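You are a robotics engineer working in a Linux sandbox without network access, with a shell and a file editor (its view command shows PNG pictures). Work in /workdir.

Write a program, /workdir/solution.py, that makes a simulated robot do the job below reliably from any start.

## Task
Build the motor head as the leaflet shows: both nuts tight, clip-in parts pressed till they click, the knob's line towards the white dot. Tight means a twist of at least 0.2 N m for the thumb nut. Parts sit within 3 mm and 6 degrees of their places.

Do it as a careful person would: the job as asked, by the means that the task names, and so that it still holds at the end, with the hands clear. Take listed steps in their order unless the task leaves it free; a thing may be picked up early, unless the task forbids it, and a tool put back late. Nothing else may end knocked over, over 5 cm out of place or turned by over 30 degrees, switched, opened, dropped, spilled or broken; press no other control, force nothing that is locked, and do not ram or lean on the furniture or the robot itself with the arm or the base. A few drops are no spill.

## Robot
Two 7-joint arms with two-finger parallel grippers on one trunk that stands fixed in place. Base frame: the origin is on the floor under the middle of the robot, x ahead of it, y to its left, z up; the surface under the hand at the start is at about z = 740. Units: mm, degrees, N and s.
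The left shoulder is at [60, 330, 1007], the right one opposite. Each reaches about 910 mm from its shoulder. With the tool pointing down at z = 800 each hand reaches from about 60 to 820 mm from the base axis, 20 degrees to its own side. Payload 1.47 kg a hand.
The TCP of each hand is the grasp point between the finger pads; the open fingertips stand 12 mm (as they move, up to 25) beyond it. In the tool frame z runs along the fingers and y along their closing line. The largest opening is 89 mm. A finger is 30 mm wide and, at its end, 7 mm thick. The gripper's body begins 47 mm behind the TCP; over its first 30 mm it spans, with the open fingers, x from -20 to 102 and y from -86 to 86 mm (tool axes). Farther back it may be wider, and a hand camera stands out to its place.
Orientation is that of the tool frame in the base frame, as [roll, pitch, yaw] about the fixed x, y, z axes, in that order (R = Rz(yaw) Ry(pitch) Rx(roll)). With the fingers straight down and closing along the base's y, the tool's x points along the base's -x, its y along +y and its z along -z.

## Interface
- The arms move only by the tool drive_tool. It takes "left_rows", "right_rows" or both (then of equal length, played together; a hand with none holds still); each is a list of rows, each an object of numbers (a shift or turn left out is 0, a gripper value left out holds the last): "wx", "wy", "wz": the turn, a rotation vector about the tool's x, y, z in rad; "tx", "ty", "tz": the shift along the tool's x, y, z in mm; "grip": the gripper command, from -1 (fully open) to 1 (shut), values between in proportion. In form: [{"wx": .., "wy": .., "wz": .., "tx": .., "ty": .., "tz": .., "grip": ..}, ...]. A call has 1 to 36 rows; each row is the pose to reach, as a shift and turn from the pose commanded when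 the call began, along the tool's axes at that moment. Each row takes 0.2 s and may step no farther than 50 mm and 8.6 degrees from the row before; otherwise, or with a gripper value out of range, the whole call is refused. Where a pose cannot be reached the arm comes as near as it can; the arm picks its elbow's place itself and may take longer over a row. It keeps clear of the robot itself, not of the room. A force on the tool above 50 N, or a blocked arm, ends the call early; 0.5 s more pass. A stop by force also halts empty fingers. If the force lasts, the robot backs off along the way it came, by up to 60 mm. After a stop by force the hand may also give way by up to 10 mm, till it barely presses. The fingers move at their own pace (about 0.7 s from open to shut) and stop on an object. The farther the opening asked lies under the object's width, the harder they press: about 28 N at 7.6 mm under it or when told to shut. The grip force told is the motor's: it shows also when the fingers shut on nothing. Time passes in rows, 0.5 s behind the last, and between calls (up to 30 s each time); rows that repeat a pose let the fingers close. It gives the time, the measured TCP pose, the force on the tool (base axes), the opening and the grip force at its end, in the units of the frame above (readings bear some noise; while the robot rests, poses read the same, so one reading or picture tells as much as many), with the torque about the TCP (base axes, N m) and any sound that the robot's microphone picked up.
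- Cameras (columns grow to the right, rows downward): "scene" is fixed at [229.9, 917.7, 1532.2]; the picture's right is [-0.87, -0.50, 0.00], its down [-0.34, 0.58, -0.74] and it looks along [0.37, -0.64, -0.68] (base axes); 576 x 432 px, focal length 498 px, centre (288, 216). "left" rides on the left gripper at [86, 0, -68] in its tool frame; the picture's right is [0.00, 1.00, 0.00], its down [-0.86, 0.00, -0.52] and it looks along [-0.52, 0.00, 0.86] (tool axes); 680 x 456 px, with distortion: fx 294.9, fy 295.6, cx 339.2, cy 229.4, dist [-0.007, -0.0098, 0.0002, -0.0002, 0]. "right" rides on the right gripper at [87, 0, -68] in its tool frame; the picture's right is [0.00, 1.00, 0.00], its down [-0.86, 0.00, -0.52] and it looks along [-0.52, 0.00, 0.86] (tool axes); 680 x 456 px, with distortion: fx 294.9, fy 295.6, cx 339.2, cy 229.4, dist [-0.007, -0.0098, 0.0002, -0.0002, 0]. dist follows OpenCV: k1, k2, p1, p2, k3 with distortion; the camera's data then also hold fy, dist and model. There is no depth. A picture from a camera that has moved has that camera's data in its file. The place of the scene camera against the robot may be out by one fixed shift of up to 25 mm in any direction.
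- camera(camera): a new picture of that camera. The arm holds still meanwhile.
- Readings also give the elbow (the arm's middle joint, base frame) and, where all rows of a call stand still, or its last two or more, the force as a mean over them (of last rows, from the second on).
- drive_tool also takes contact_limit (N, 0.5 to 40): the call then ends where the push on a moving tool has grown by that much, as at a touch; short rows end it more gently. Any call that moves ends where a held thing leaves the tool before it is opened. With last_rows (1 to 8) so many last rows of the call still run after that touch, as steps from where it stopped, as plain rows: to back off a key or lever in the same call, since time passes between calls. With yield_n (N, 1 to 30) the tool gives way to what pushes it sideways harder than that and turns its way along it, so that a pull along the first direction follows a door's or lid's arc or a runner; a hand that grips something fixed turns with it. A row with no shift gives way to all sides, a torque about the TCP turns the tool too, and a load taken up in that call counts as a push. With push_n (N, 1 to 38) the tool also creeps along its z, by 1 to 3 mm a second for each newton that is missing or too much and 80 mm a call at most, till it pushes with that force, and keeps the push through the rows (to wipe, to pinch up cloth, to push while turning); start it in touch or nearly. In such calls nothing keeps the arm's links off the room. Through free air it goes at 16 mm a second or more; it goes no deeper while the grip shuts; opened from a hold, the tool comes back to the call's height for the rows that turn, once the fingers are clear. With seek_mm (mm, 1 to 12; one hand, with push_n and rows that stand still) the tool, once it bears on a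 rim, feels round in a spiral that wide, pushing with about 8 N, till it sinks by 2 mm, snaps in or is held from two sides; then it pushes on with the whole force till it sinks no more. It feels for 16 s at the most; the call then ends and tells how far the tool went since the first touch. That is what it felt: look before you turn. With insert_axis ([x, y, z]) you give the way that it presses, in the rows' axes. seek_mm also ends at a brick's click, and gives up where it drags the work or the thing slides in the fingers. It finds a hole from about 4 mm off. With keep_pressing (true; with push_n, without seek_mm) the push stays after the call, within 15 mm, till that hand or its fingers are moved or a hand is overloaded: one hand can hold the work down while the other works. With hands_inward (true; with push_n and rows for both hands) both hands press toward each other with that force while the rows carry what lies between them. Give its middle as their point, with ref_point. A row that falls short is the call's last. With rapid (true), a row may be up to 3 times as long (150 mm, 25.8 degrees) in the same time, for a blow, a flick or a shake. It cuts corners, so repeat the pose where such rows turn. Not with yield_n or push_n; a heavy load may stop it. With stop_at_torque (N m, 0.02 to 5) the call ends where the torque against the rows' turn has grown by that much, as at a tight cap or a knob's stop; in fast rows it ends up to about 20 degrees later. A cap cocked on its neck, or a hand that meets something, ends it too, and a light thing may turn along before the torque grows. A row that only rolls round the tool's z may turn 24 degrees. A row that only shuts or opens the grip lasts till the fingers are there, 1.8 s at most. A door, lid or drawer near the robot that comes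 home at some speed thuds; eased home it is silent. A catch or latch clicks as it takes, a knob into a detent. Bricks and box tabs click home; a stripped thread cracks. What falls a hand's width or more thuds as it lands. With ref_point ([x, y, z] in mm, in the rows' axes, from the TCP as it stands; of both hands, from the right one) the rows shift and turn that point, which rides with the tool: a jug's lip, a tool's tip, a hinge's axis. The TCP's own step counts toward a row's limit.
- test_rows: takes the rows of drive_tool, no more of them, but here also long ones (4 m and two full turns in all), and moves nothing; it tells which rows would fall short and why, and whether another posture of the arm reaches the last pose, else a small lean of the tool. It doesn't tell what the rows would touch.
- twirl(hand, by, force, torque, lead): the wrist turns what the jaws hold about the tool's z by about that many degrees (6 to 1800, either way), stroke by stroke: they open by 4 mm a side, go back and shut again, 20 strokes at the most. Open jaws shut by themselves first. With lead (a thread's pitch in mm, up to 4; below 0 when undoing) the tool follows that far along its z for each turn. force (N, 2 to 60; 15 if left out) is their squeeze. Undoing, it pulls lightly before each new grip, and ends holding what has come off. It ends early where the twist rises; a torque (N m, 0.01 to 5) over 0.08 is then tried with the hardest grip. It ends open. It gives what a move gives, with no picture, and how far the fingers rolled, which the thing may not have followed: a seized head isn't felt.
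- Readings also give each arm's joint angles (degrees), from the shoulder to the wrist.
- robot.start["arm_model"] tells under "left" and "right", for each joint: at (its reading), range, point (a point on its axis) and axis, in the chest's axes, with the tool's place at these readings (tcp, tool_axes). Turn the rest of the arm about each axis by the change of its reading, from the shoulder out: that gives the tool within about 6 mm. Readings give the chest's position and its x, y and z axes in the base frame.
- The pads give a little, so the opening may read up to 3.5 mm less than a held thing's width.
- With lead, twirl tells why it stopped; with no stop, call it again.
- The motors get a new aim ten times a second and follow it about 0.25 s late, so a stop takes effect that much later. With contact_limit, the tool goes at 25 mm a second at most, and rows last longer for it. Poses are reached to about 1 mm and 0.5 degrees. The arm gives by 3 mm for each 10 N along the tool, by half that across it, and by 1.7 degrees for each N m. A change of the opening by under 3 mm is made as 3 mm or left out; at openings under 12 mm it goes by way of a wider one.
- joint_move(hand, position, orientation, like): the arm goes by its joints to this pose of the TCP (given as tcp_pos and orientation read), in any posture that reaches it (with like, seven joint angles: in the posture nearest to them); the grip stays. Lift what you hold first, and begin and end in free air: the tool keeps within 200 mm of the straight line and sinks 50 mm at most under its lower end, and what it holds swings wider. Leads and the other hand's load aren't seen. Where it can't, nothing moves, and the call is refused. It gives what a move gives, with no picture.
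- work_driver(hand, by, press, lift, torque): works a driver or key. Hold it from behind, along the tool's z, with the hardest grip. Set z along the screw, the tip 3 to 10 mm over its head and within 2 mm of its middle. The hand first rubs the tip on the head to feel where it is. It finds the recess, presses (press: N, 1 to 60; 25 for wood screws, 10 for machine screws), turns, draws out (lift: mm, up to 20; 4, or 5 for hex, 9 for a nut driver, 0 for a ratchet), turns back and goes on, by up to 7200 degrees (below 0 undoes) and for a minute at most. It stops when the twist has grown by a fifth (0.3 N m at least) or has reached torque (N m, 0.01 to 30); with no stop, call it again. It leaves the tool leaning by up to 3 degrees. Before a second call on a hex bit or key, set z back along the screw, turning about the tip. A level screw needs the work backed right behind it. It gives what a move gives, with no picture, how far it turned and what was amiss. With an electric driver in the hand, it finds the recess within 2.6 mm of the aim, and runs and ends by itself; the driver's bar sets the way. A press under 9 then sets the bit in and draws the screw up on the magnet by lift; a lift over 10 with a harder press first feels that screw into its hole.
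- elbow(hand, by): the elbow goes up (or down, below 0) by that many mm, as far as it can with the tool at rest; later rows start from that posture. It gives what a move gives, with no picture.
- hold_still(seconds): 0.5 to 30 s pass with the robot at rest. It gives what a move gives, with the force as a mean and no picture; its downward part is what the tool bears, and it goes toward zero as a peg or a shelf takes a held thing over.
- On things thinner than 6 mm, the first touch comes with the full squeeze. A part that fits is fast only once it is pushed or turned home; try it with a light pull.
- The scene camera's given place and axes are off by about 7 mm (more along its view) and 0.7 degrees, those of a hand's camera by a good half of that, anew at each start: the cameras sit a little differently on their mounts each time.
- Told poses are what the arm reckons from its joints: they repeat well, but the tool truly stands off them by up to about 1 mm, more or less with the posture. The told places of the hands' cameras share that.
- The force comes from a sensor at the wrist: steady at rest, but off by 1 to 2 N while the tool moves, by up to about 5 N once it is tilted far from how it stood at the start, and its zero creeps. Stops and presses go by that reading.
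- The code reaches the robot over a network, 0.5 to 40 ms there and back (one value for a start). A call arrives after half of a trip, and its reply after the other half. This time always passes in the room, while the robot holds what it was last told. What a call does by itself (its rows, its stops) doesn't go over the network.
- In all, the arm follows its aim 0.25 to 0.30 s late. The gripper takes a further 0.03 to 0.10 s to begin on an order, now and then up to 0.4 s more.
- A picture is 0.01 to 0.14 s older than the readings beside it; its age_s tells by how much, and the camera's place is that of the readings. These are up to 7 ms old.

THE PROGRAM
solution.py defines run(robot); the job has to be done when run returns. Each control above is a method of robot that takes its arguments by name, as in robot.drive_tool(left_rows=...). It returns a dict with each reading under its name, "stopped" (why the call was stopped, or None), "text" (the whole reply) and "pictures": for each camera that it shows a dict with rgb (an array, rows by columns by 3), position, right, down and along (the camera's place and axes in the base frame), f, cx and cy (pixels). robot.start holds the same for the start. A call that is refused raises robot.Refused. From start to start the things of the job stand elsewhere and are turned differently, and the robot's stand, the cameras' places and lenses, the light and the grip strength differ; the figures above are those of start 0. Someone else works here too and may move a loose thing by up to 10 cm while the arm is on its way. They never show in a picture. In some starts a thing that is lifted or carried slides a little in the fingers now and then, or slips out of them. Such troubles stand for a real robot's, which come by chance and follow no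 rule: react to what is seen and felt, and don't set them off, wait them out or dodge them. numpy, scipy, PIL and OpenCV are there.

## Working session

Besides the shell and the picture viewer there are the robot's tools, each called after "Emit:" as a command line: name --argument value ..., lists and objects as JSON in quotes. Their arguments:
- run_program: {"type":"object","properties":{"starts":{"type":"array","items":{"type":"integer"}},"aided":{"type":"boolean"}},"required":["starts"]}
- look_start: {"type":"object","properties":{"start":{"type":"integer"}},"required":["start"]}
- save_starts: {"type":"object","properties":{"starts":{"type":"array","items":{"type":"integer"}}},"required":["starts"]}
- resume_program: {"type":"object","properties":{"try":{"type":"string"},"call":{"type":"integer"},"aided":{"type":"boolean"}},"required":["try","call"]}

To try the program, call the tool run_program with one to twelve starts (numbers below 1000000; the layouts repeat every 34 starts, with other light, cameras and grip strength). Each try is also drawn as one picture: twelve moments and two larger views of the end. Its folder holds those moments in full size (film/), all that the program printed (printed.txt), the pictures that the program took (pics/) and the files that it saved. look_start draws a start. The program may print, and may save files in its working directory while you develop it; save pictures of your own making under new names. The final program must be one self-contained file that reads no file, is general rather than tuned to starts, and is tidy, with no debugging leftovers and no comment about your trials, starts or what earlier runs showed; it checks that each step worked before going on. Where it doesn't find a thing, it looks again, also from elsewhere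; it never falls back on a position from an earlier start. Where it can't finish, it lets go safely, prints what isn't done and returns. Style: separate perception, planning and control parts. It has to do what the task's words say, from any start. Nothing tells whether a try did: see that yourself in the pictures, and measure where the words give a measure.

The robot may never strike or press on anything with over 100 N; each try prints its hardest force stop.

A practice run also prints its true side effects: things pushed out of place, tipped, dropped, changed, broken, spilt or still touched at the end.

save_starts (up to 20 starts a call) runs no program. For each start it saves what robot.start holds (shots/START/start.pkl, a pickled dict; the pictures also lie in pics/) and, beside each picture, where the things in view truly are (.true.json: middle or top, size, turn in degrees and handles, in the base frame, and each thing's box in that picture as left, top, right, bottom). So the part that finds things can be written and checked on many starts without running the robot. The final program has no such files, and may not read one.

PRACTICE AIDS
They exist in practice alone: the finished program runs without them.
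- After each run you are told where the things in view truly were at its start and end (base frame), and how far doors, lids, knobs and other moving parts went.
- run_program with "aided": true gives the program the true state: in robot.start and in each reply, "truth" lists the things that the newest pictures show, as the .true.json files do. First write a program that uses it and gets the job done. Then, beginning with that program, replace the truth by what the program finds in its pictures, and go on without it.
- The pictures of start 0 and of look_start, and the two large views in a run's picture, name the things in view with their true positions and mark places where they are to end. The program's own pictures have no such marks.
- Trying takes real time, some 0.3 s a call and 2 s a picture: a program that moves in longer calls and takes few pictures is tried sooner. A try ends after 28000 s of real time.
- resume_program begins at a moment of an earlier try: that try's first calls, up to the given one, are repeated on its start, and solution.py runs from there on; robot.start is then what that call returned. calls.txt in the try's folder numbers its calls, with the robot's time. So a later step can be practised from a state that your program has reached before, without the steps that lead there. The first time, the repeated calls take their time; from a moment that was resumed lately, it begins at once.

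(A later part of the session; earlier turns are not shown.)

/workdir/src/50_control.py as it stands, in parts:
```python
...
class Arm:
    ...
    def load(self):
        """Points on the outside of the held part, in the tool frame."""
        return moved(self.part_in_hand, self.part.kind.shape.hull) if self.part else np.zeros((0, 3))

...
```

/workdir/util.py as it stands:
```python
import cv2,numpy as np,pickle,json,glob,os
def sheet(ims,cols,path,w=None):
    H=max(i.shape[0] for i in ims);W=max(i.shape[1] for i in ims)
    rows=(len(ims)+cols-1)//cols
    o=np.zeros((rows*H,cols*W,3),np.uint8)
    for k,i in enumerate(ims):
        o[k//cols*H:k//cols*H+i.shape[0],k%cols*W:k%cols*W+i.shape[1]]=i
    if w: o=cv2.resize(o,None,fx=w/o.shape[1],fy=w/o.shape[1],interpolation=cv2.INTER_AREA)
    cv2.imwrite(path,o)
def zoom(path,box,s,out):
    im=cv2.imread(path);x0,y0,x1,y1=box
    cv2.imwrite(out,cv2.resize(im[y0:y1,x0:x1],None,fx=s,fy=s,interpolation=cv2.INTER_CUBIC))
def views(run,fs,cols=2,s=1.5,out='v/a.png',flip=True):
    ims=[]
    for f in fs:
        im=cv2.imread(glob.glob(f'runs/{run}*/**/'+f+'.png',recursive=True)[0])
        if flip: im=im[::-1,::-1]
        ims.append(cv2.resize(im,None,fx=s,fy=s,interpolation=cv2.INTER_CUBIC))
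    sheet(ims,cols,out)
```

```bash
cd /workdir && cat > pv.py <<'E'
import sys,glob,cv2,json,re
from util import sheet
r=sorted(glob.glob('/workdir/runs/'+sys.argv[1]+'*'))[0]
T={int(l.split()[0]):float(l.split()[1]) for l in open(r+'/calls.txt')}
P=sorted((int(re.match(r'\d+',f.split('/')[-1])[0]),f) for f in glob.glob(r+'/pics/*.png'))
a,b=int(sys.argv[2]),int(sys.argv[3]);s=float(sys.argv[4]) if sys.argv[4:] else 0
ims=[]
for n,f in P:
    if a<=n<=b:
        j=json.load(open(f[:-3]+'json'))
        if not s: print(n,f.split('_')[-1][0],T.get(n-1),j['position'],[round(x,2) for x in j['along']]);continue
        im=cv2.resize(cv2.imread(f),None,fx=s,fy=s,interpolation=cv2.INTER_AREA);cv2.putText(im,'%d %.0fs'%(n,T.get(n-1,0)),(3,14),0,.5,(0,255,255));ims.append(im)
if s: sheet(ims,max(1,min(len(ims),int(1750/(680*s)))),'v/a.png')
E
./py pv.py 036_start88 1000 1700 | awk '{printf "%s | ", $0; if (NR%2==0) print ""}'
```

```text
1005 l 2446.9 [638.2, 143.2, 1016.6] [-0.45, 0.26, -0.85] | 1007 l 2452.3 [475.8, 191.7, 1009.7] [0.52, -0.03, -0.85] | 
1023 l 2487.2 [543.7, 293.7, 1122.5] [0.06, -0.33, -0.94] | 1025 l 2490.0 [477.2, 114.6, 1122.2] [0.26, 0.22, -0.94] | 
1027 l 2492.8 [666.7, 148.6, 1121.6] [-0.32, 0.12, -0.94] | 1029 l 2495.8 [421.0, -33.1, 1002.5] [0.5, 0.13, -0.86] | 
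1031 l 2498.6 [421.3, -31.7, 875.0] [0.5, 0.13, -0.86] | 1034 l 2502.7 [515.8, -97.0, 1002.0] [-0.06, 0.51, -0.86] | 
1036 l 2505.6 [559.5, -78.0, 1001.9] [-0.33, 0.4, -0.86] | 1038 l 2508.5 [560.4, -76.9, 873.9] [-0.33, 0.4, -0.86] | 
1054 r 2532.3 [408.3, 44.5, 1049.3] [0.29, -0.17, -0.94] | 1056 r 2535.4 [503.7, -119.7, 1049.1] [-0.0, 0.33, -0.94] | 
1058 r 2538.6 [598.9, 45.9, 1049.1] [-0.29, -0.17, -0.94] | 1064 l 2547.3 [431.8, -55.9, 1002.9] [0.46, 0.24, -0.86] | 
1066 l 2550.4 [501.1, -101.5, 1001.7] [0.05, 0.52, -0.86] | 1068 l 2553.7 [500.9, -101.9, 873.7] [0.05, 0.52, -0.86] | 
1077 l 2574.9 [562.5, 99.2, 1016.9] [0.0, 0.52, -0.86] | 1079 l 2577.2 [650.2, 189.7, 1010.7] [-0.52, -0.0, -0.85] | 
1137 l 2672.8 [456.1, 149.9, 1122.8] [0.32, 0.12, -0.94] | 1139 l 2675.9 [644.5, 116.2, 1122.5] [-0.26, 0.21, -0.94] | 
1141 l 2678.7 [577.5, 295.1, 1122.7] [-0.05, -0.33, -0.94] | 1143 l 2681.0 [431.9, -54.2, 1001.3] [0.45, 0.27, -0.85] | 
1145 l 2688.7 [430.9, -53.9, 873.4] [0.45, 0.27, -0.85] | 1154 l 2707.5 [606.4, 112.3, 1016.4] [-0.25, 0.45, -0.86] | 
1156 l 2709.8 [501.9, 124.1, 1008.6] [0.37, 0.37, -0.85] | 1214 l 2805.8 [524.3, 84.8, 1121.0] [0.11, 0.32, -0.94] | 
1216 l 2809.0 [671.7, 207.1, 1122.8] [-0.33, -0.06, -0.94] | 1218 l 2812.1 [492.1, 272.3, 1123.6] [0.22, -0.26, -0.94] | 
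1220 l 2816.3 [545.2, 65.5, 1001.3] [-0.25, -0.45, -0.86] | 1222 l 2827.5 [545.3, 66.2, 873.9] [-0.25, -0.45, -0.86] | 
1231 l 2841.1 [638.1, 231.6, 1016.8] [-0.45, -0.26, -0.86] | 1233 l 2843.4 [637.9, 231.7, 1009.0] [-0.45, -0.26, -0.86] | 
1291 l 2963.6 [622.1, 90.9, 1122.4] [-0.17, 0.29, -0.94] | 1293 l 2966.8 [622.9, 282.0, 1122.1] [-0.17, -0.29, -0.94] | 
1295 l 2969.8 [456.7, 186.9, 1122.2] [0.34, 0.0, -0.94] | 1297 l 2972.6 [588.4, -32.9, 1001.7] [-0.5, 0.14, -0.86] | 
1299 l 2975.7 [588.4, -32.6, 873.9] [-0.5, 0.14, -0.86] | 1302 l 2979.9 [560.5, 56.5, 1002.1] [-0.33, -0.39, -0.86] | 
1304 l 2983.1 [560.6, 56.6, 874.3] [-0.33, -0.39, -0.86] | 1307 l 2987.6 [566.6, 50.6, 1001.9] [-0.37, -0.36, -0.86] | 
1309 l 2990.7 [566.3, 50.9, 874.4] [-0.37, -0.36, -0.86] | 1312 l 2994.8 [472.4, -90.9, 1001.5] [0.19, 0.48, -0.86] | 
1314 l 2997.9 [473.0, -91.1, 874.6] [0.19, 0.48, -0.86] | 1317 l 3005.9 [501.8, -96.2, 1001.8] [0.02, 0.51, -0.86] | 
1319 l 3017.2 [500.3, -96.5, 874.2] [0.03, 0.51, -0.86] | 1328 l 3031.3 [501.3, 125.9, 1016.5] [0.36, 0.37, -0.86] | 
1330 l 3033.9 [475.3, 185.5, 1008.5] [0.52, 0.01, -0.86] | 1389 l 3134.5 [668.2, 168.4, 1122.0] [-0.33, 0.06, -0.94] | 
1391 l 3137.6 [521.1, 291.5, 1122.5] [0.12, -0.32, -0.94] | 1393 l 3140.6 [488.9, 104.6, 1122.7] [0.21, 0.26, -0.94] | 
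1395 l 3143.6 [589.5, 12.9, 1001.9] [-0.5, -0.13, -0.86] | 1397 l 3145.9 [589.2, 12.5, 873.9] [-0.5, -0.13, -0.86] | 
1400 l 3153.2 [547.4, 66.0, 1001.4] [-0.26, -0.45, -0.86] | 1402 l 3162.5 [547.7, 66.7, 873.6] [-0.26, -0.45, -0.86] | 
1411 l 3176.2 [539.3, 271.9, 1017.0] [0.13, -0.5, -0.86] | 1413 l 3182.5 [476.1, 177.9, 1010.3] [0.52, 0.04, -0.85] | 
1472 l 3281.3 [644.8, 261.3, 1121.8] [-0.26, -0.22, -0.94] | 1474 l 3283.7 [458.7, 229.4, 1122.7] [0.31, -0.11, -0.94] | 
1476 l 3290.5 [581.1, 83.0, 1122.9] [-0.06, 0.33, -0.94] | 1478 l 3299.2 [506.0, -97.7, 1001.5] [0.0, 0.52, -0.85] | 
1480 l 3302.3 [505.8, -97.2, 873.7] [-0.0, 0.52, -0.85] | 1489 l 3314.2 [649.7, 187.9, 1016.8] [-0.52, 0.0, -0.86] | 
1491 l 3323.1 [494.7, 240.7, 1008.9] [0.41, -0.32, -0.86] | 1550 l 3446.2 [559.6, 296.9, 1123.0] [-0.0, -0.34, -0.94] | 
1552 l 3449.2 [463.1, 130.6, 1123.0] [0.29, 0.17, -0.94] | 1554 l 3452.1 [655.5, 132.3, 1122.2] [-0.29, 0.17, -0.94] | 
1556 l 3455.1 [527.0, 73.3, 1001.6] [-0.13, -0.5, -0.86] | 1558 l 3457.9 [527.3, 74.2, 873.5] [-0.13, -0.5, -0.86] | 
1567 l 3471.9 [479.2, 163.9, 1017.2] [0.5, 0.13, -0.86] | 1569 l 3474.9 [487.0, 228.9, 1009.7] [0.45, -0.25, -0.86] | 
1585 l 3499.1 [475.8, 258.1, 1122.2] [0.25, -0.22, -0.94] | 1587 l 3502.1 [542.3, 79.5, 1123.0] [0.06, 0.33, -0.94] | 
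1589 l 3505.2 [663.9, 226.4, 1122.2] [-0.32, -0.12, -0.94] | 1591 l 3507.6 [591.2, -9.7, 1001.1] [-0.52, -0.0, -0.86] | 
1593 l 3514.9 [591.6, -6.7, 875.0] [-0.51, -0.02, -0.86] | 1596 l 3527.5 [528.1, 73.6, 1001.3] [-0.14, -0.5, -0.86] | 
1598 l 3530.8 [530.7, 72.9, 873.8] [-0.16, -0.49, -0.86] | 1607 l 3542.5 [583.8, 272.1, 1017.2] [-0.13, -0.5, -0.86] | 
1609 l 3547.8 [483.4, 149.8, 1009.4] [0.47, 0.22, -0.86] | 1669 l None [455.1, 165.7, 1123.1] [0.34, 0.06, -0.94] | 
1671 l None [635.1, 100.7, 1122.5] [-0.22, 0.26, -0.94] | 1673 l None [602.4, 287.8, 1122.7] [-0.12, -0.32, -0.94] | 
1675 l None [422.3, -36.0, 1001.6] [0.5, 0.14, -0.86] | 1677 l None [421.5, -34.6, 874.3] [0.49, 0.16, -0.86] | 
1680 l None [462.2, -84.8, 1002.0] [0.26, 0.44, -0.86] | 1682 l None [460.1, -83.7, 874.1] [0.27, 0.44, -0.86] | 
```

```bash
cd /workdir && ./py pv.py 036_start88 935 1082 0.42
```

```text
(no output)
```

View /workdir/v/a.png

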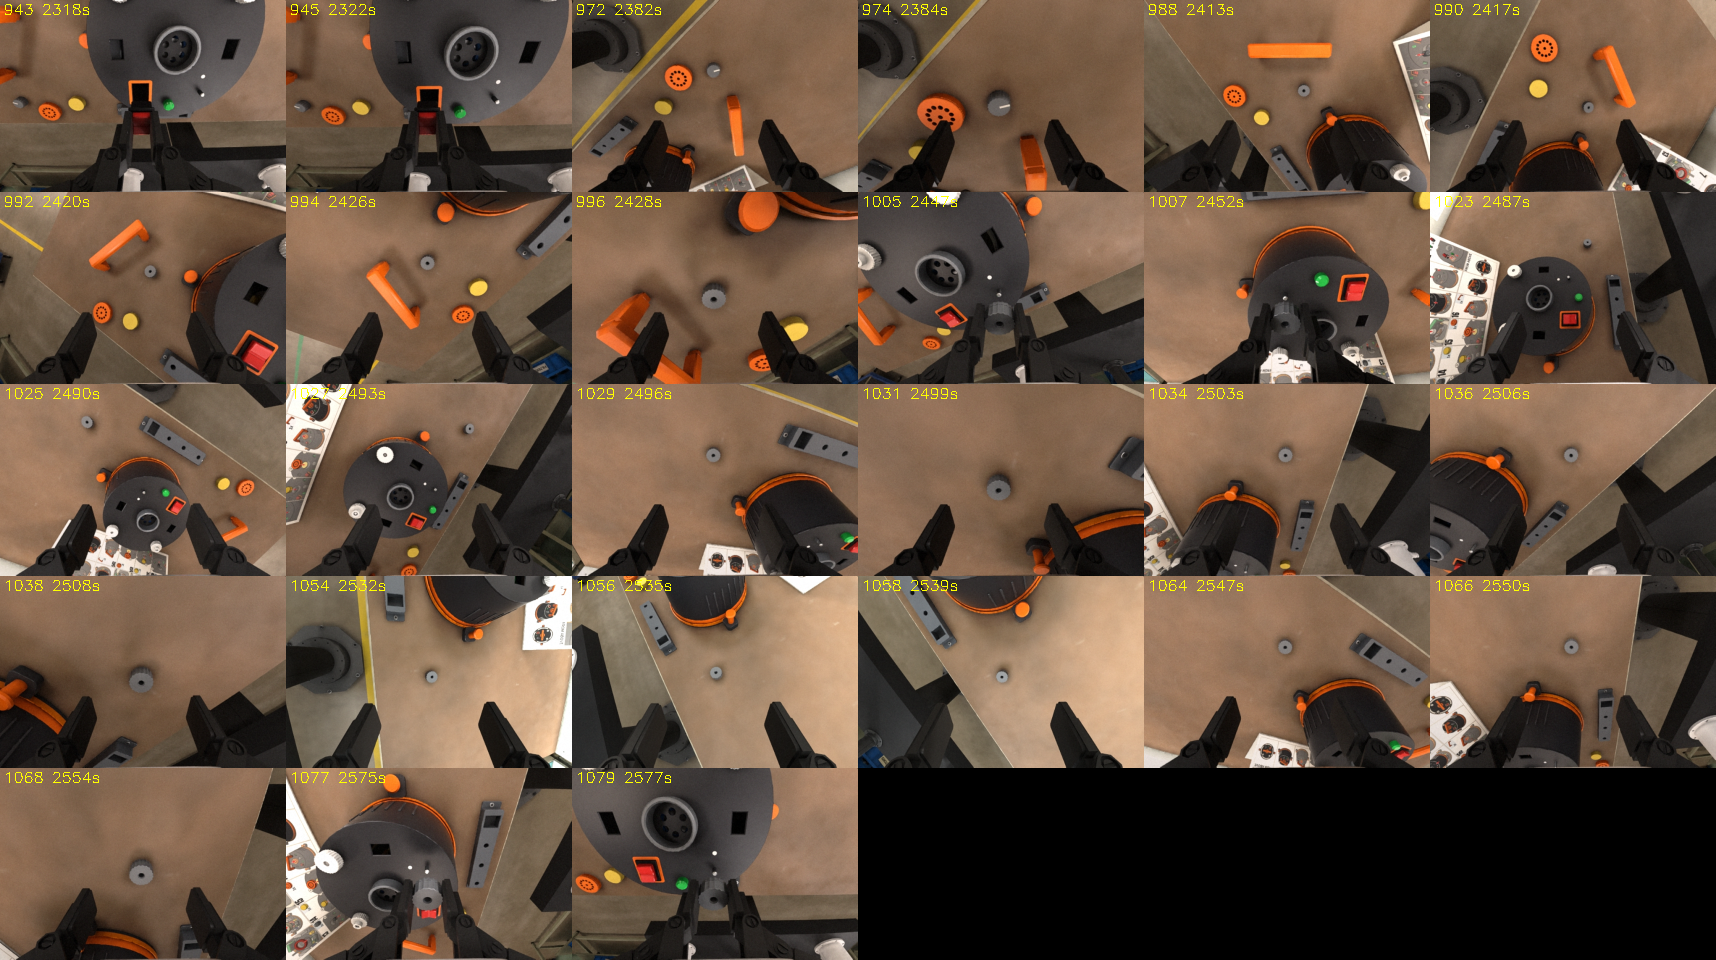

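```bash
cd /workdir && sed -n 1,400p src/30_perception.py
```

```text
# ======================================================================================
# Perception
# ======================================================================================

COARSE = 2  # pixels of a picture to one of its backdrop, each way
FARTHEST = 980  # how far ahead of the robot things are looked for
NEARBY = 110  # how far about a place a look at it shows things well


def likelihoods():
    """Log of the chance that a surface of each colour (rows) is labelled with each colour (columns)."""
    chances = np.full((PRINT + 1, ANY + 1), 0.01)
    for colour in (ORANGE, RED, YELLOW, GREEN, BLUE, NAVY):
        chances[colour, [colour, BLACK]] = 0.85, 0.03
    neutrals = [WHITE, GREY, SLATE, BLACK]
    chances[WHITE, neutrals] = 0.55, 0.3, 0.06, 0.01
    chances[GREY, [TABLE, ANY, *neutrals]] = 0.025, 0.035, 0.04, 0.5, 0.33, 0.04
    chances[SLATE, neutrals] = 0.01, 0.08, 0.62, 0.2
    chances[BLACK, neutrals] = 0.005, 0.02, 0.3, 0.6
    chances[TABLE, [TABLE, ANY, *neutrals]] = 0.88, 0.02, 0.01, 0.015, 0.02, 0.02
    chances[[ANY, PRINT]] = 0.025
    chances[ANY, [TABLE, ANY, *neutrals]] = 0.14, 0.1, 0.12, 0.16, 0.16, 0.16
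    chances[PRINT, [TABLE, ANY, *neutrals]] = 0.02, 0.04, 0.42, 0.22, 0.09, 0.06
    chances[[BLUE, NAVY, NAVY, ORANGE], [NAVY, BLUE, BLACK, RED]] = 0.06, 0.06, 0.1, 0.03
    return np.log(chances).astype(np.float32)


LIKELIHOOD = likelihoods()


def hue_saturation_value(image):
    hue, saturation, value = cv2.split(cv2.cvtColor(image.astype(np.float32), cv2.COLOR_RGB2HSV))
    return (hue + 30) % 360 - 30, saturation, value


def label_colours(image, table_tone):
    """Names the colour of each pixel, after balancing the picture by the table's known tone."""
    hue, saturation, value = hue_saturation_value(image * (140, 110, 90) / table_tone)
    labels = np.select([value > 215, value > 125, value > 60], [WHITE, GREY, SLATE], BLACK)
    tinted = (saturation > 0.22) & (value * saturation > 14)
    labels[tinted] = ANY
    for colour, low, high, least in ((TABLE, 12, 36, 0), (ORANGE, 13, 35, 0.58), (RED, -20, 13, 0.48),
                                     (YELLOW, 35, 72, 0.45), (GREEN, 80, 160, 0.3), (BLUE, 195, 225, 0.42),
                                     (NAVY, 225, 265, 0.3)):
        labels[tinted & (hue > low) & (hue <= high) & (saturation > least)] = colour
    labels[(labels == ORANGE) & (value < 75)] = TABLE
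    return labels.astype(np.int8)


@dataclass(eq=False)
class Camera:
    """What has been learnt of a hand's camera: how it sits against its told place, and how the table looks in it."""
    offset: np.ndarray = field(default_factory=lambda: np.eye(4))
    pivot: np.ndarray = field(default_factory=lambda: np.zeros(3))
    table_tone: np.ndarray = field(default_factory=lambda: np.array([140.0, 110.0, 90.0]))


class View:
    """One picture of a hand's camera, freed of distortion, with what is known to be in it."""

    def __init__(self, picture, camera, hand):
        self.camera, self.hand = camera, hand
        axes = np.stack([picture["right"], picture["down"], picture["along"]], 1)
        self.told = pose(Rotation.from_matrix(axes).as_matrix(), picture["position"])
        self.focal = np.array([picture["f"], picture.get("fy", picture["f"])], np.float32)
        self.middle = np.array([picture["cx"], picture["cy"]], np.float32) - 0.5
        lens = np.array([[self.focal[0], 0, self.middle[0]], [0, self.focal[1], self.middle[1]], [0, 0, 1]])
        self.size = np.array(picture["rgb"].shape[1::-1])
        maps = cv2.initUndistortRectifyMap(lens, np.asarray(picture.get("dist", np.zeros(5)), float), None, lens,
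                                           tuple(self.size), cv2.CV_32FC1)
        straight = cv2.remap(picture["rgb"].astype(np.float32), *maps, cv2.INTER_CUBIC, borderMode=cv2.BORDER_REPLICATE)
        self.image = cv2.GaussianBlur(np.clip(straight, 0, 255), (0, 0), 0.6)
        small = cv2.resize(self.image, tuple(self.size // COARSE), interpolation=cv2.INTER_AREA)
        hue, saturation, value = hue_saturation_value(small)
        brown = (hue > 15) & (hue < 42) & (saturation > 0.22) & (saturation < 0.58) & (value > 60)
        if brown.mean() > 0.06:
            camera.table_tone = np.median(small[brown], 0)
        self.colours = label_colours(small, camera.table_tone)
        self.bare = (self.colours == TABLE) & (np.abs(small.mean(2) / camera.table_tone.mean() - 0.97) < 0.25)
        self.stage([], None)

    @property
    def pose(self):
        return self.told @ self.camera.offset

    @property
    def eye(self):
        return self.pose[:3, 3]

    def project(self, points):
        """Pixels of points, and whether they are in the picture."""
        return self.pixels_of(moved(inverse(self.pose), points))

    def pixels_of(self, local):
        depth = np.maximum(local[..., 2], 1)
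        u, v = (local[..., k] / depth * self.focal[k] + self.middle[k] for k in (0, 1))
        return np.stack([u, v], -1), (depth > 15) & (u > 3) & (v > 3) & (u < self.size[0] - 4) & (v < self.size[1] - 4)

    def rays(self, low, high):
        """The lines of sight through a window of the backdrop."""
        cells = np.stack(np.meshgrid(np.arange(low[0], high[0]), np.arange(low[1], high[1])), -1)
        flat = ((cells + 0.5) * COARSE - 0.5 - self.middle) / self.focal
        return unit(np.concatenate([flat, np.ones_like(flat[..., :1])], -1)) @ self.pose[:3, :3].T

    def stage(self, things, table):
        """Makes the backdrop anew: the depth, the owner and the colour of what is known at each pixel."""
        shape = self.colours.shape
        self.depth, self.owner = np.full(shape, np.inf, np.float32), np.zeros(shape, np.int64)
        self.shown = np.full(shape, ANY, np.int8)
        if table is not None:
            rays = self.rays((0, 0), shape[::-1])
            ground = self.eye + rays * (TABLE_TOP - self.eye[2]) / np.minimum(rays[..., 2:], -1e-3)
            self.shown[table.inset(ground) > 0] = TABLE
        for thing in [self.hand, *things]:
            self.paint(thing)

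    def paint(self, thing):
        """Adds a thing to the backdrop."""
        back, to_camera = inverse(thing.pose), inverse(self.pose) @ thing.pose
        eye = moved(back, self.eye)
        for solid in thing.kind.shape.solids:
            local = moved(to_camera, solid.hull_points())
            if local[:, 2].max() < 15 or (thing is self.hand and solid.clearance(eye) < 10):
                continue
            pixels = (local[:, :2] / np.maximum(local[:, 2:], 5) * self.focal + self.middle) / COARSE
            low, high = (np.clip(p, 0, self.size // COARSE).astype(int) for p in (pixels.min(0), pixels.max(0) + 1))
            if (high <= low).any():
                continue
            rays = self.rays(low, high).reshape(-1, 3) @ back[:3, :3].T
            depth = solid.hit(eye, np.where(np.abs(rays) < 1e-9, 1e-9, rays)).reshape((high - low)[::-1])
            window = np.s_[low[1]:high[1], low[0]:high[0]]
            nearer = depth < self.depth[window]
            self.depth[window][nearer], self.owner[window][nearer] = depth[nearer], id(thing)
            self.shown[window][nearer] = solid.colour

    def cell(self, pixels):
        """Indices into the backdrop."""
        return tuple(np.clip((pixels[..., k] + 0.5) / COARSE, 0, int(self.size[k]) // COARSE - 1).astype(int) for k in (1, 0))

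    def hidden(self, pixels, ranges, thing=None):
        """Whether something else stands before points at these pixels and distances."""
        cell = self.cell(pixels)
        return (self.depth[cell] < ranges - 2) & (self.owner[cell] != id(thing))

    def gain(self, colour, pixels, ground=None):
        """How much better a colour explains pixels than another one does, or else the backdrop."""
        cell = self.cell(pixels)
        ground = self.shown[cell] if ground is None else ground
        return LIKELIHOOD[colour, self.colours[cell]] - LIKELIHOOD[ground, self.colours[cell]]

    def sample(self, pixels):
        pixels = pixels.astype(np.float32)
        return cv2.remap(self.image, pixels[..., 0], pixels[..., 1], cv2.INTER_LINEAR, borderMode=cv2.BORDER_REPLICATE)


@dataclass
class Table:
    """The table's top as a rectangle."""
    low: np.ndarray
    high: np.ndarray

    def inset(self, points):
        """How far points lie inside its edges, seen from above."""
        return np.minimum(points[..., :2] - self.low, self.high - points[..., :2]).min(-1)


def ground_grid(low, high, spacing, height):
    xs, ys = (np.arange(a, b + spacing / 2, spacing) for a, b in zip(low, high))
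    return np.stack(np.broadcast_arrays(xs[:, None], ys[None], height), -1)


def find_table(views):
    """Finds the table's borders as long straight edges in its plane, on which the pictures agree."""
    grid = ground_grid((200, -800), (1300, 1200), 4, TABLE_TOP)
    steps = []
    for view in views:
        pixels, seen = view.project(grid)
        tones = np.where((seen & ~view.hidden(pixels, np.inf))[..., None], np.log(view.sample(pixels) + 10), np.nan)
        steps.append([np.abs(np.roll(tones, 1, axis) - np.roll(tones, -1, axis)).max(2) for axis in (0, 1)])
    steps = np.array(steps, np.float32)
    borne_out = (steps > 0.05).sum(0) > 0.6 * np.isfinite(steps).sum(0)
    xs, ys = grid[:, 0, 0], grid[0, :, 1]
    across = borne_out[0][:, (ys > -350) & (ys < 750)].mean(1)
    front, back = (xs[side > max(0.35, 0.8 * side.max())] for side in (across * (xs < 500), across * (xs > 950)))
    along = ndimage.uniform_filter1d(borne_out[1][(xs > 450) & (xs < 900)].mean(0), 3)
    right = ys[(along + np.interp(ys + TABLE_WIDTH, ys, along, right=-1)).argmax()]
    return Table(np.array([front.max(initial=xs[0]) - 3, right]), np.array([back.min(initial=xs[-1]), right + TABLE_WIDTH]))


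# ---- Fitting by edges ----

def find_edges(view, thing, reach):
    """Pairs the thing's edges with those of a picture, within about that many pixels.

    Gives the points, the pixels that each moves per mm of shift, how far off the picture's edge is, and a weight.
    """
    shape, eye = thing.kind.shape, view.eye
    if not view.project(moved(thing.pose, shape.hull))[1].any():
        return None
    local_eye = moved(inverse(thing.pose), eye)
    points, tangents, probes, _, outline = shape.contours(local_eye)
    points, tangents = moved(thing.pose, points), tangents @ thing.pose[:3, :3].T
    pixels, seen = view.project(points)
    ranges = np.linalg.norm(points - eye, axis=1)
    for nudge in ((0, 0), (3, 0), (-3, 0), (0, 3), (0, -3)):
        seen &= ~view.hidden(pixels + nudge, ranges - 2 * any(nudge), thing)
    seen[seen] = ~np.isfinite(shape.hit(probes[seen], unit(local_eye - probes[seen])))
    if seen.sum() < 4:
        return None
    points, tangents, pixels, outline = points[seen], tangents[seen], pixels[seen], outline[seen]
    along = unit(view.project(points + 0.3 * tangents)[0] - pixels)
    across = np.stack([-along[:, 1], along[:, 0]], 1)
    gains = np.stack([dot(view.project(points + 0.1 * axis)[0] - pixels, across) / 0.1 for axis in (X, Y, Z)], 1)
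    steps = np.arange(-np.ceil(2.5 * reach) - 1, np.ceil(2.5 * reach) + 1.1, 0.5)
    line = pixels[:, None] + steps[:, None] * across[:, None]
    profile = sum(view.sample(line + k * along[:, None]) for k in (-1.2, 0, 1.2)) / 3
    slope, steps = np.linalg.norm(profile[:, 2:] - profile[:, :-2], axis=2), steps[1:-1]
    peaks = (slope[:, 1:-1] >= slope[:, 2:]) & (slope[:, 1:-1] > slope[:, :-2])
    merit = np.sqrt(slope[:, 1:-1]) * peaks * np.exp(-0.5 * (steps[1:-1] / reach) ** 2)
    rows, best = np.arange(len(merit)), merit.argmax(1) + 1
    before, peak, after = (slope[rows, best + k] for k in (-1, 0, 1))
    offsets = steps[best] + 0.25 * (before - after) / np.minimum(before - 2 * peak + after, -1e-6)
    weights = np.clip((peak - 3) / 15, 0, 1) * (merit.max(1) > 0) * np.where(outline, 1, 0.6)
    return points, gains, offsets, weights


FIXED = np.zeros((6, 6))
PLANAR = np.diag([10, 10, 0, 0, 0, 0.15])
FREE = np.diag([5, 5, 5, 0.08, 0.08, 0.15])
WIDE = (10, 7, 5, 3, 2, 1.5, 1, 1)


def fit_edges(things, views, freedom=PLANAR, reaches=(3, 2, 1.5, 1, 1), camera_freedom=FIXED):
    """Moves things, and cameras on their mounts, till the things' edges lie on those of the pictures.

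    The columns of a freedom are the shifts and turns that may be made, each of its likely size.
    Gives for each thing how many points of its edges the pictures bear out, and how many they should show.
    """
    cameras = list(dict.fromkeys(view.camera for view in views))
    starts = {item: 6 * k for k, item in enumerate([*things, *cameras])}
    total = np.zeros(6 * len(starts))
    for reach in reaches:
        normal, pull, support = np.eye(len(total)), -total, {thing: np.zeros(2) for thing in things}
        for view, thing in itertools.product(views, things):
            found = find_edges(view, thing, reach)
            if found is None:
                continue
            points, gains, offsets, weights = found
            support[thing] += ((np.abs(offsets) < 1.2) & (weights > 0.1)).sum(), len(offsets)
            axes, pivot = view.pose[:3, :3], moved(view.pose, view.camera.pivot)
            rows = np.c_[np.c_[gains, np.cross(points - thing.centre, gains)] @ freedom,
                         -np.c_[gains @ axes, np.cross(points - pivot, gains) @ axes] @ camera_freedom]
            index = np.r_[starts[thing] + np.arange(6), starts[view.camera] + np.arange(6)]
            weighted = rows * (weights / (1 + (offsets / (0.6 * reach)) ** 2) / reach ** 2)[:, None]
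            normal[np.ix_(index, index)] += weighted.T @ rows
            pull[index] += weighted.T @ offsets
        step = np.linalg.solve(normal, pull)
        total = total + step
        for thing in things:
            thing.pose = twisted(thing.pose, freedom @ step[starts[thing]:][:6], thing.centre)
        for camera in cameras:
            camera.offset = camera.offset @ twisted(np.eye(4), camera_freedom @ step[starts[camera]:][:6], camera.pivot)
    return list(support.values())


def calibrate_by_fingers(views):
    """Finds how a camera sits from its own open fingertips, in several pictures of that camera."""
    view = copy.copy(views[0])
    view.image, view.depth = np.mean([v.image for v in views], 0), np.full_like(view.depth, np.inf)
    tips, camera = Thing(fingertip_kind(), view.hand.pose), view.camera
    to_camera = inverse(view.told) @ tips.pose
    eye, shape = moved(inverse(to_camera), np.zeros(3)), tips.kind.shape
    points, _, probes, _, outline = shape.contours(eye)
    points = moved(to_camera, points[outline & ~np.isfinite(shape.hit(probes, unit(eye - probes)))])
    inside = moved(to_camera, shape.points[::12])
    shifts = np.array(list(itertools.product(np.arange(-14, 14.1), repeat=3)))[:, None]
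    grey = np.log(view.image.mean(2) + 15)
    slope = cv2.GaussianBlur(np.hypot(*np.gradient(grey)), (0, 0), 1.5)

    def mean_at(layer, samples):
        pixels = np.clip(view.pixels_of(samples - shifts)[0].round().astype(int), 0, view.size - 1)
        return layer[pixels[..., 1], pixels[..., 0]].mean(1)
    best = shifts[(8 * mean_at(slope, points) - mean_at(grey, inside[::4])).argmax(), 0]
    camera.offset, camera.pivot = shift(*best), points.mean(0) - best
    fit_edges([tips], [view], FIXED, (3, 2, 1.5, 1, 1), np.diag([2, 2, 2, 0, 0, 0.008]))


# ---- Finding by colour ----

@functools.lru_cache(maxsize=None)
def colour_samples(kind, count=160):
    """Points of a kind's surface, its rarer colours favoured: points, normals, colours and areas."""
    shape = kind.shape
    colours = np.array([solid.colour for solid in shape.solids])[shape.owner]
    chance = np.bincount(colours)[colours] ** -0.6 * (colours != MIRROR)
    marks = (np.arange(count) + np.arange(count) * 0.618 % 1) / count
    chosen = np.searchsorted(np.cumsum(chance) / chance.sum(), marks, "right")
    areas = shape.spacing ** 2 * chance.sum() / (count * chance[chosen])
    return shape.points[chosen].astype(np.float32), shape.normals[chosen].astype(np.float32), colours[chosen], areas


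def colour_gain(kind, poses, views, count=160, ground=None):
    """For each pose of a kind, how much better than the backdrop it explains the pictures, and how many pixels."""
    points, normals, colours, areas = colour_samples(kind, count)
    gains, covered = np.zeros(len(poses)), np.zeros(len(poses))
    for view in views:
        local = (inverse(view.pose) @ poses).astype(np.float32)
        centres = local[:, :3, :3] @ kind.shape.centre + local[:, :3, 3]
        rows = (np.abs(centres[:, :2]) < centres[:, 2:] * view.size / 2 / view.focal + 1.5 * kind.shape.radius).all(1)
        if not rows.any():
            continue
        axes = local[rows, :3, :3].transpose(0, 2, 1)
        spots = points @ axes + local[rows, None, :3, 3]
        pixels, seen = view.pixels_of(spots)
        seen &= ~view.hidden(pixels, np.sqrt(dot(spots, spots)))
        facing = np.maximum(-dot(normals @ axes, spots), 0) / np.maximum(spots[..., 2], 15) ** 3
        weights = seen * areas * facing * view.focal.prod()
        gains[rows] += dot(weights, view.gain(colours, pixels, ground))
        covered[rows] += weights.sum(1)
    return gains, covered


def colour_votes(kind, views, points):
    """How well the pictures agree that a kind's colour, yet unexplained, is at some points."""
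    votes, weights = np.zeros(points.shape[:-1]), np.full(points.shape[:-1], 0.5)
    for view in views:
        pixels, seen = view.project(points)
        seen &= ~view.hidden(pixels, np.linalg.norm(points - view.eye, axis=-1))
        votes += seen * np.maximum(view.gain(kind.colour, pixels), -1.5)
        weights += seen
    return np.maximum(votes / weights, 0) ** 2


def likely_spots(kind, views, low, high, count):
    """The places on the table where a kind may well lie."""
    hull = moved(kind.resting(kind.rests[0]), kind.shape.hull)
    size = np.sort(np.ptp(hull, axis=0)[:2]) @ (0.75, 0.25)
    spacing = max(size / 8, 3)
    grid = ground_grid(low, high, spacing, hull[:, 2].mean())
    mass = colour_votes(kind, views, grid)
    score, spots, reach = ndimage.gaussian_filter(mass, 0.3 * size / spacing), [], kind.shape.radius + 4
    least = max(0.03, 0.04 * score.max())
    while len(spots) < count and score.max() > least:
        peak = spot = grid[np.unravel_index(score.argmax(), score.shape)]
        for _ in range(3):
            near = np.linalg.norm(grid - spot, axis=2) < reach
            spot = np.average(grid[near], 0, mass[near] + 1e-9)
        score *= np.interp(np.linalg.norm(grid - peak, axis=2) / reach, (0.6, 0.7, 1.5, 2), (0, 0.3, 0.6, 1))
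        if all(np.linalg.norm(spot - other) > 0.4 * reach for other in spots):
            spots.append(spot)
    return spots


def sliding(stride):
    """The moves of a thing that lies on the table."""
    return np.diag([stride, stride, 0, 0, 0, 0.2])[[0, 1, 5]]


def tumbling(stride):
    """The moves of a thing that may lie anyhow."""
    return np.diag([stride] * 3 + [0.25] * 3)


def climb(kind, views, starts, moves):
    """The pose that best explains the colours, found from some poses on by ever smaller shifts and turns."""
    def nudged(poses, amounts):
        return twisted(poses, amounts @ moves, poses[..., :3, :3] @ kind.shape.centre + poses[..., :3, 3])
    poses, steps = np.array(starts), np.ones((len(starts), len(moves)))
    signs = np.vstack([np.zeros(len(moves)), np.eye(len(moves)), -np.eye(len(moves))])
    for kept, samples in [(len(poses), 120)] * 4 + [(10, 250)] * 3 + [(4, 600)] * 4 + [(1, 1500)] * 4:
        poses, steps = poses[:kept], steps[:kept]
        trials = nudged(poses[:, None], signs * steps[:, None]).reshape(-1, 4, 4)
        gains = colour_gain(kind, trials, views, samples)[0].reshape(-1, len(signs))
        rise = np.maximum(gains[:, 1:] - gains[:, :1], 0)
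        move = (rise > 0.3 * rise.max(1, keepdims=True)) @ signs[1:]
        order = np.argsort(-gains.max(1))
        poses, steps = nudged(poses, move * steps)[order], (steps * np.where(move != 0, 0.9, 0.65))[order]
    return poses[0]


def face_pointer(thing, views):
    """Turns an upright thing about its axis till its y axis runs along the bright line on its top."""
    def brightness(points):
        points, total = moved(thing.pose, points + thing.kind.shape.high[2] * Z), np.zeros(points.shape[:2])
        for view in views:
            pixels, seen = view.project(points)
            ranges = np.linalg.norm(points - view.eye, axis=2)
            if (seen & ~view.hidden(pixels, ranges, thing)).all():
                values = view.sample(pixels).mean(2)
                total += (values / np.median(values) - 1) * (200 / ranges.mean()) ** 4
        return total
    spokes = spins("z", np.radians(np.arange(0, 360, 4.0)))[..., 1]
    profile = brightness(np.arange(4, 12.1, 2)[:, None, None] * spokes).mean(0)
    if profile.max() > 0:
        thing.pose = thing.pose @ turn(Z, heading(spokes[profile.argmax()]) - 90)
        strip = ground_grid((-4.5, 2.5), (4.5, 10.5), 0.25, 0)
        for _ in range(2):
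            cuts = brightness(strip)
```

```bash
cd /workdir && sed -n 400,760p src/30_perception.py
```

```text
            cuts = brightness(strip)
            weights = np.maximum(cuts - (cuts.max(0) + np.median(cuts, 0)) / 2, 0) + 1e-9
            slope = np.polyfit(strip[0, :, 1], np.average(strip[..., 0], 0, weights), 1)[0]
            thing.pose = thing.pose @ turn(Z, -np.degrees(np.arctan(slope)))


@dataclass(eq=False)
class Finding:
    """A thing as the pictures suggest it, with the gain over the backdrop and the share of its edges seen."""
    thing: Thing
    gain: float
    pixels: float
    support: float
    edges: float

    @property
    def quality(self):
        unseen = self.thing.kind.shape.radius ** 2
        return (self.gain + 3 * self.support * self.pixels) / (self.pixels + 0.5 * unseen)

    @property
    def weight(self):
        return self.gain * (1 + self.support)

    @property
    def credible(self):
        return self.quality > 2.5 and self.support > 0.45 or self.quality > 1.8 and self.support > 0.62

    @property
    def sure(self):
        return self.quality > 4 and self.support > 0.65


def judge(thing, views, rare=False, freedom=PLANAR, reaches=(4, 3, 2, 1.5, 1)):
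    """Fits a supposed thing to the pictures' edges and tells how well it explains them."""
    borne_out, edges = fit_edges([thing], views, freedom, reaches)[0]
    if thing.kind is KNOB and lean(thing.pose) < 30:
        face_pointer(thing, views)
    gain, pixels = (value[0] for value in colour_gain(thing.kind, thing.pose[None], views, 1500))
    return Finding(thing, gain - (0.15 * abs(gain) if rare else 0), pixels, borne_out / (edges + 6), edges)


@functools.lru_cache(maxsize=None)
def heading_marks(kind):
    """The bright parts off the axis of a large, round, black kind."""
    marks = [s for s in kind.shape.solids if s.centre[:2].any() and s.colour in (ORANGE, WHITE)]
    return Kind("marks", Shape(marks, 1.5), kind.colour)


def turned_to_marks(thing, views, margin):
    """The pose of the deck or the cover, turned about its axis if its marks show elsewhere better by a margin."""
    poses = np.array([thing.pose @ turn(Z, angle) for angle in range(360)])
    gains, pixels = colour_gain(heading_marks(thing.kind), poses, views, 300, BLACK)
    return poses[gains.argmax()] if gains.max() > max(gains[0], 0) + margin * pixels.max() else thing.pose


def framed(leaflet, views):
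    """The leaflet's pose, about a rough one, in which the table shows just outside its outline and not inside."""
    rim, best = LEAFLET.shape.edges[::2, :3], leaflet.pose
    steps = np.array(list(itertools.product(range(-3, 4), repeat=3)))
    for stride in (20, 10, 5, 2.5):
        poses = twisted(best, steps * (1, 1, stride / 40) @ sliding(stride), moved(best, LEAFLET.shape.centre))
        rims = [rim * (1 + s * stride / 150) @ poses[:, :3, :3].transpose(0, 2, 1) + poses[:, None, :3, 3] for s in (1, -1)]
        votes = np.zeros(len(poses))
        for view in views:
            pixels, seen = view.project(np.array(rims))
            outside, inside = (view.colours[view.cell(pixels)] == TABLE) & seen.all(0)
            votes += outside.sum(1) - inside.sum(1)
        best = poses[votes.argmax()]
    return best


def loosened(finding, views):
    """The finding, or a tilted one if that fits better: a part may lean on another, or over the table's edge."""
    kind, start = finding.thing.kind, finding.thing.pose
    if finding.support > 0.72 or kind.shape.radius > 100 or len(views) < 2:
        return finding
    leaning = twisted(start, np.vstack([np.zeros(6), tumbling(0)[3:], -tumbling(0)[3:]]), finding.thing.centre)
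    tilted = judge(Thing(kind, climb(kind, views, leaning, tumbling(3))), views, freedom=FREE)
    on_top = moved(tilted.thing.pose, kind.shape.hull)[:, 2].min() < TABLE_TOP + 4
    return tilted if on_top and tilted.support > finding.support + 0.12 and tilted.gain > finding.gain else finding


def overlap(thing, others):
    """The share of a thing's surface that lies inside other things."""
    points = moved(thing.pose, colour_samples(thing.kind)[0])
    return float(np.mean(clearance(points, others) < -2))


def examine(kind, views, spot, rare):
    """The likeliest of the usual or the rare ways in which a kind may lie near a spot."""
    poses = []
    for rest in kind.rare_rests if rare else kind.rests:
        span = 360 if abs(rest[2, 2]) < 0.99 else 360 / (kind.order or 360)
        headings = np.arange(0, span, 15 if kind.shape.radius > 100 else 30)
        starts = [shift(*spot[:2]) @ turn(Z, angle) @ kind.resting(rest) for angle in headings]
        poses.append(climb(kind, views, starts, sliding(0.22 * kind.shape.radius)))
    gains, findings = colour_gain(kind, np.array(poses).reshape(-1, 4, 4), views, 600)[0], []
    for way in np.flatnonzero(gains >= 0.6 * gains.max(initial=1)):
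        findings.append(judge(Thing(kind, poses[way]), views, rare))
        first = findings[-1].thing
        if kind in (DECK, COVER):
            findings[-1] = judge(Thing(kind, turned_to_marks(first, views, 0)), views)
        elif kind.order == 1 or lean(first.pose) > 45 and not kind.reversible:
            about = twisted(first.pose, np.r_[np.zeros(5), np.pi], first.centre)
            findings.append(judge(Thing(kind, about), views, rare))
    return findings


def search(kind, views, others, low, high, places=(), count=5):
    """Looks for a kind within a rectangle of the table and at given places; gives the best finding, if any."""
    findings = [judge(Thing(kind, place), views, freedom=0.01 * PLANAR, reaches=(1.5, 1)) for place in places
                if all(distance(other.pose, place) > 25 for other in others if other.kind is kind)]
    for rare, spot in itertools.product((False, True), likely_spots(kind, views, low, high, count)):
        if not any(f.sure and (rare or f.support > 0.8) for f in findings):
            findings += [f for f in examine(kind, views, spot, rare) if overlap(f.thing, others) < 0.2]
    if not findings:
        return None
    best = max(findings, key=lambda f: f.quality)
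    rivals = [f for f in findings if np.linalg.norm(f.thing.centre - best.thing.centre) < kind.shape.radius]
    return loosened(max(rivals, key=lambda f: f.weight), views)


def search_aloft(kind, views, others, low, high):
    """Looks for a kind that may lie anyhow on top of other things, within a rectangle; gives the best finding."""
    spacing = max(kind.shape.radius / 5, 4)
    grid = np.stack([ground_grid(low, high, spacing, z) for z in np.arange(TABLE_TOP, TABLE_TOP + 190, spacing)])
    score = ndimage.gaussian_filter(colour_votes(kind, views, grid) * (clearance(grid, others, 1) > 0), 1.2)
    turns, findings = [pose(r) @ shift(*-kind.shape.centre) for r in Rotation.create_group("I").as_matrix()], []
    for _ in range(3):
        spot = grid[np.unravel_index(score.argmax(), score.shape)]
        score *= np.linalg.norm(grid - spot, axis=-1) > kind.shape.radius
        rough = climb(kind, views, shift(*spot) @ np.array(turns), tumbling(0.25 * kind.shape.radius))
        middle = moved(rough, kind.shape.centre)
        for starts in ([rough], shift(*middle) @ np.array(turns)):
            thing = Thing(kind, climb(kind, views, starts, tumbling(0.08 * kind.shape.radius)))
            findings.append(judge(thing, views, freedom=FREE))
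    return max((f for f in findings if overlap(f.thing, others) < 0.25), key=lambda f: f.weight, default=None)


def apparent_area(thing, view):
    """About how many cells of a picture's backdrop a thing would fill if nothing hid it."""
    shape = thing.kind.shape
    area = np.prod(np.sort(shape.high - shape.low)[:2])
    return area * (view.focal[0] / COARSE / np.linalg.norm(thing.centre - view.eye)) ** 2


def outline_change(view, before, after):
    """How far the outline of a thing lies, on average, from that of another in a picture (mm)."""
    masks = []
    for thing in (before, after):
        view.stage([thing], None)
        masks.append(view.owner == id(thing))
    rim = masks[0] & ~ndimage.binary_erosion(masks[0])
    cell = COARSE * np.linalg.norm(before.centre - view.eye) / view.focal[0]
    return cell * (masks[0] ^ masks[1]).sum() / max(rim.sum(), 10)


class World:
    """What is known of the table and the things on it."""

    def __init__(self):
        self.cameras = {"left": Camera(), "right": Camera()}
        self.table, self.things, self.seats = None, [], {}
        self.losses = []    # things as they were last known, each time that one has gone
        self.failures = []  # the hands and their poses that have led to setbacks in the present step

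    def of(self, kind):
        return [thing for thing in self.things if thing.kind is kind]

    def others(self, *left_out):
        return [thing for thing in self.things if thing not in left_out]

    def stage(self, views, *left_out):
        for view in views:
            view.stage(self.others(*left_out), self.table)

    def berths(self, kind, places):
        """Those of some places that take a kind: the thing that each belongs to, and the place in its frame."""
        return [(base, place) for taken, base_kind, place in places if taken is kind for base in self.of(base_kind)]

    def missing(self):
        wanted = LANDMARKS + SMALL_PARTS
        return [kind for k, kind in enumerate(wanted) if wanted[:k + 1].count(kind) > len(self.of(kind))]

    def add(self, thing, views):
        if thing.kind.reversible and lean(thing.pose) > 120:
            thing.pose = thing.pose @ thing.kind.reversal()
        found = [thing] + ([Thing(LEAFLET_FOOT, thing.pose @ FOOT_UNDER_LEAFLET)] if thing.kind is LEAFLET else [])
        self.things += found
        for view, new in itertools.product(views, found):
            view.paint(new)

    def lose(self, thing):
        self.things.remove(thing)
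        self.losses.append(thing)

    def lost(self):
        """The things that are missing now as they were last known, the latest first."""
        return [thing for thing in reversed(self.losses) if thing.kind in self.missing()]

    def trusts(self, finding):
        """Whether to act on a finding. The oftener its kind has gone from that place, the better it has to be."""
        if finding is None or not finding.credible or self.table.inset(finding.thing.centre) < -10:
            return False
        gone = sum(t.kind is finding.thing.kind and apart(t.centre, finding.thing.centre) < 30 for t in self.losses)
        return finding.quality > min(1.4 + 0.8 * gone, 3.5)

    def find(self, kinds, views, strict=True, about=None):
        """Looks for kinds all over the table, and for some more closely about a spot each; adds those that it finds."""
        self.stage(views)
        low, high = self.table.low, np.minimum(self.table.high, (FARTHEST, np.inf))
        for kind in kinds:
            nests = [rack.pose @ place for rack, place in self.berths(kind, NESTS)]
            findings = [search(kind, views, self.things, low, high, nests, 2 if kind.shape.radius > 100 else 5)]
            trace("find", kind.name, findings[0])
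            if about and kind in about and kind.grips and not (findings[0] and findings[0].sure):
                findings.append(self.look_about(kind, views, about[kind], 170))
            best = max(filter(self.trusts if strict else None, findings), key=lambda f: f.quality, default=None)
            if best:
                self.add(best.thing, views)

    def calibrate(self, views, reaches):
        self.stage(views)
        sharp = [thing for thing in self.things if thing.kind not in (LEAFLET, LEAFLET_FOOT, MOTOR)]
        fit_edges(sharp, views, PLANAR, reaches, np.diag([0.15, 0.15, 0.15, 0.008, 0.008, 0.008]))

    def survey(self, views):
        """Finds the table and all things, and how the cameras sit, from pictures of the whole table."""
        for camera in self.cameras.values():
            calibrate_by_fingers([view for view in views if view.camera is camera])
        self.things = []
        self.stage(views)
        self.table = find_table(views)
        self.find(LANDMARKS, views, strict=False)
        self.calibrate(views, (4, 3, 2, 1.5, 1))
        leaflets, self.things = self.of(LEAFLET), []
        self.stage(views)
        for leaflet in leaflets:
            self.add(Thing(LEAFLET, framed(leaflet, views)), views)
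        self.find(self.missing(), views)
        self.calibrate(views, (1.5, 1))
        self.review(views)

    def loose(self):
        """The parts that are yet to be fitted."""
        return [thing for thing in self.things if thing.kind.grips and thing not in self.seats]

    def built(self):
        """The deck and what has been fitted to it."""
        return [*self.of(DECK), *self.seats]

    def base(self):
        """The thing by which the whole of what has been built is followed, as a list of one or none."""
        return [thing for thing in self.built() if thing.kind in (DECK, COVER)][-1:]

    def place(self, thing, new_pose):
        """Notes a thing's pose. The deck, and the cover on it, take along all that has been built."""
        change = new_pose @ inverse(thing.pose)
        for other in self.built() if thing in self.built() and thing.kind in (DECK, COVER) else [thing]:
            other.pose = change @ other.pose

    def track(self, thing, views):
        """Fits a thing to fresh pictures near its known place; False if they show that it isn't there."""
        self.stage(views, thing)
        kind = thing.kind
        usual = np.diag([3, 3, 0, 0, 0, 2 / kind.shape.radius if thing in self.loose() else 0.002])
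        if kind is COVER and thing not in self.seats:
            thing.pose = turned_to_marks(thing, views, 1 / len(views))
        best = judge(Thing(kind, thing.pose), views, freedom=usual, reaches=(5, 3, 2, 1.5, 1, 1))
        if best.edges < 20:
            return True
        if best.support < 0.7:
            starts = thing.pose, climb(kind, views, [thing.pose], sliding(5))
            other = max((judge(Thing(kind, start), views, reaches=WIDE) for start in starts), key=lambda f: f.support)
            best = other if other.support > best.support + 0.08 else best
        trace("track", thing, best, views)
        if best.support + 0.05 * np.clip(best.quality, 0, 4) < (0.5 if apart(best.thing.centre, thing.centre) < 1.5 else 0.62):
            return False
        self.place(thing, best.thing.pose)
        return True

    def gone(self, view):
        """The things in whose places a picture shows the bare table."""
        self.stage([view])
        gone = []
        for thing in self.base() + self.loose():
            core = ndimage.binary_erosion((view.owner == id(thing)) & (view.shown < TABLE), iterations=2)
            trace("gone", thing, core.sum(), view.bare[core].sum())
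            if view.bare[core].sum() > max(0.35 * core.sum(), 0.08 * apparent_area(thing, view), 8):
                gone.append(thing)
        return gone

    def showing(self, thing, views):
        """The pictures that should show a good part of a thing."""
        self.stage(views, *(self.seats if thing.kind is DECK else ()))
        return [view for view in views if (view.owner == id(thing)).sum() > 0.25 * apparent_area(thing, view)]

    def review(self, views, spot=None, wanted=()):
        """Checks all things against fresh pictures, and looks in them for those that have gone.

        What has gone from about a spot, and some kinds besides, are looked for more closely there."""
        for base in self.base():
            seen, known = self.showing(base, views), base.pose
            if len(seen) > 1 and not self.track(base, seen):
                self.stage(seen, *self.built())
                starts = [shift(x, y) @ known for x, y in itertools.product(range(-80, 81, 40), repeat=2)]
                self.place(base, climb(base.kind, seen, starts, sliding(15)))
                if not self.track(base, seen):
                    self.place(base, known)
        for thing in self.loose():
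            seen = self.showing(thing, views)
            if len(seen) > 1 and not self.track(thing, seen):
                self.lose(thing)
        near = [thing.kind for thing in self.lost() if spot is not None and apart(thing.centre, spot) < NEARBY]
        self.find(self.missing(), views, about=dict.fromkeys([*wanted, *near], spot))

    def look_about(self, kind, views, spot, reach, *left_out):
        """The best finding of a kind about a spot: on the table, in or over its seats, or on top of other things."""
        self.stage(views, *left_out)
        others, low, high = self.others(*left_out), spot[:2] - reach, spot[:2] + reach
        places = [base.pose @ shift(z=height) @ place for base, place in self.berths(kind, NESTS + STEPS)
                  for height in np.arange(0, kind.entry, 2) if apart(moved(base.pose, place[:3, 3]), spot) < 1.5 * reach]
        best = search(kind, views, others, low, high, places)
        if best is None or not best.sure or left_out and best.support < 0.8:
            aloft = search_aloft(kind, views, others, low, high)
            best = aloft if best is None or aloft and aloft.weight > 1.1 * best.weight else best
        trace("refind", kind.name, best, views)
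        return best if best and best.credible else None

    def reconsider(self, part, views):
        """Looks afresh for a part whose pose is in doubt, and takes what is found if that explains the pictures better."""
        kind = part.kind
        best = self.look_about(kind, views, part.centre, kind.shape.radius + 20, part)
        known = judge(Thing(kind, part.pose), views, freedom=0.01 * PLANAR, reaches=(1.5, 1))
        trace("known", known.weight, known.support, best and best.weight)
        if best and best.weight > 1.08 * known.weight:
            alike = [best.thing.pose] + [best.thing.pose @ kind.reversal()] * (kind.reversible or kind.tight)
            part.pose = max(alike, key=lambda other: dot(other[:3, 2], part.pose[:3, 2] if kind.tight else Z))

    def seen_in_hand(self, part, view):
        """The part as a picture shows it between the fingers, where it can only slide and turn in the pads' plane."""
        self.stage([view], part)
        kind, closing = part.kind, view.hand.pose[:3, 1]
        across = unit(np.cross(closing, part.centre - view.eye))
        axes = np.kron(np.eye(2), np.stack([across, closing, np.cross(across, closing)], 1))
        freedom = axes @ np.diag([2, 0.4, 2 * (kind.shape.radius > 60), 0.004, 0.05, 0.004])
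        if kind.order == 1 and kind.grips[0].headings > 1:
            freedom[3:, 5] = 0.05 * part.pose[:3, 2]
        moves = (axes * (2, 0, 0, 0, 0.2, 0)).T[[0, 4]]
        slid = climb(kind, [view], twisted(part.pose, np.array([(0, 0), (0, 1), (0, -1)]) @ moves, part.centre), moves)
        kept = judge(Thing(kind, part.pose), [view], freedom=freedom)
        other = max((judge(Thing(kind, start), [view], freedom=1.5 * freedom, reaches=WIDE)
                     for start in (part.pose, slid)), key=lambda f: f.support)
        trace("hand", part, kept, other, view)
        return other if other.support > kept.support + (0.15 if other.gain > kept.gain else 0.35) else kept
```

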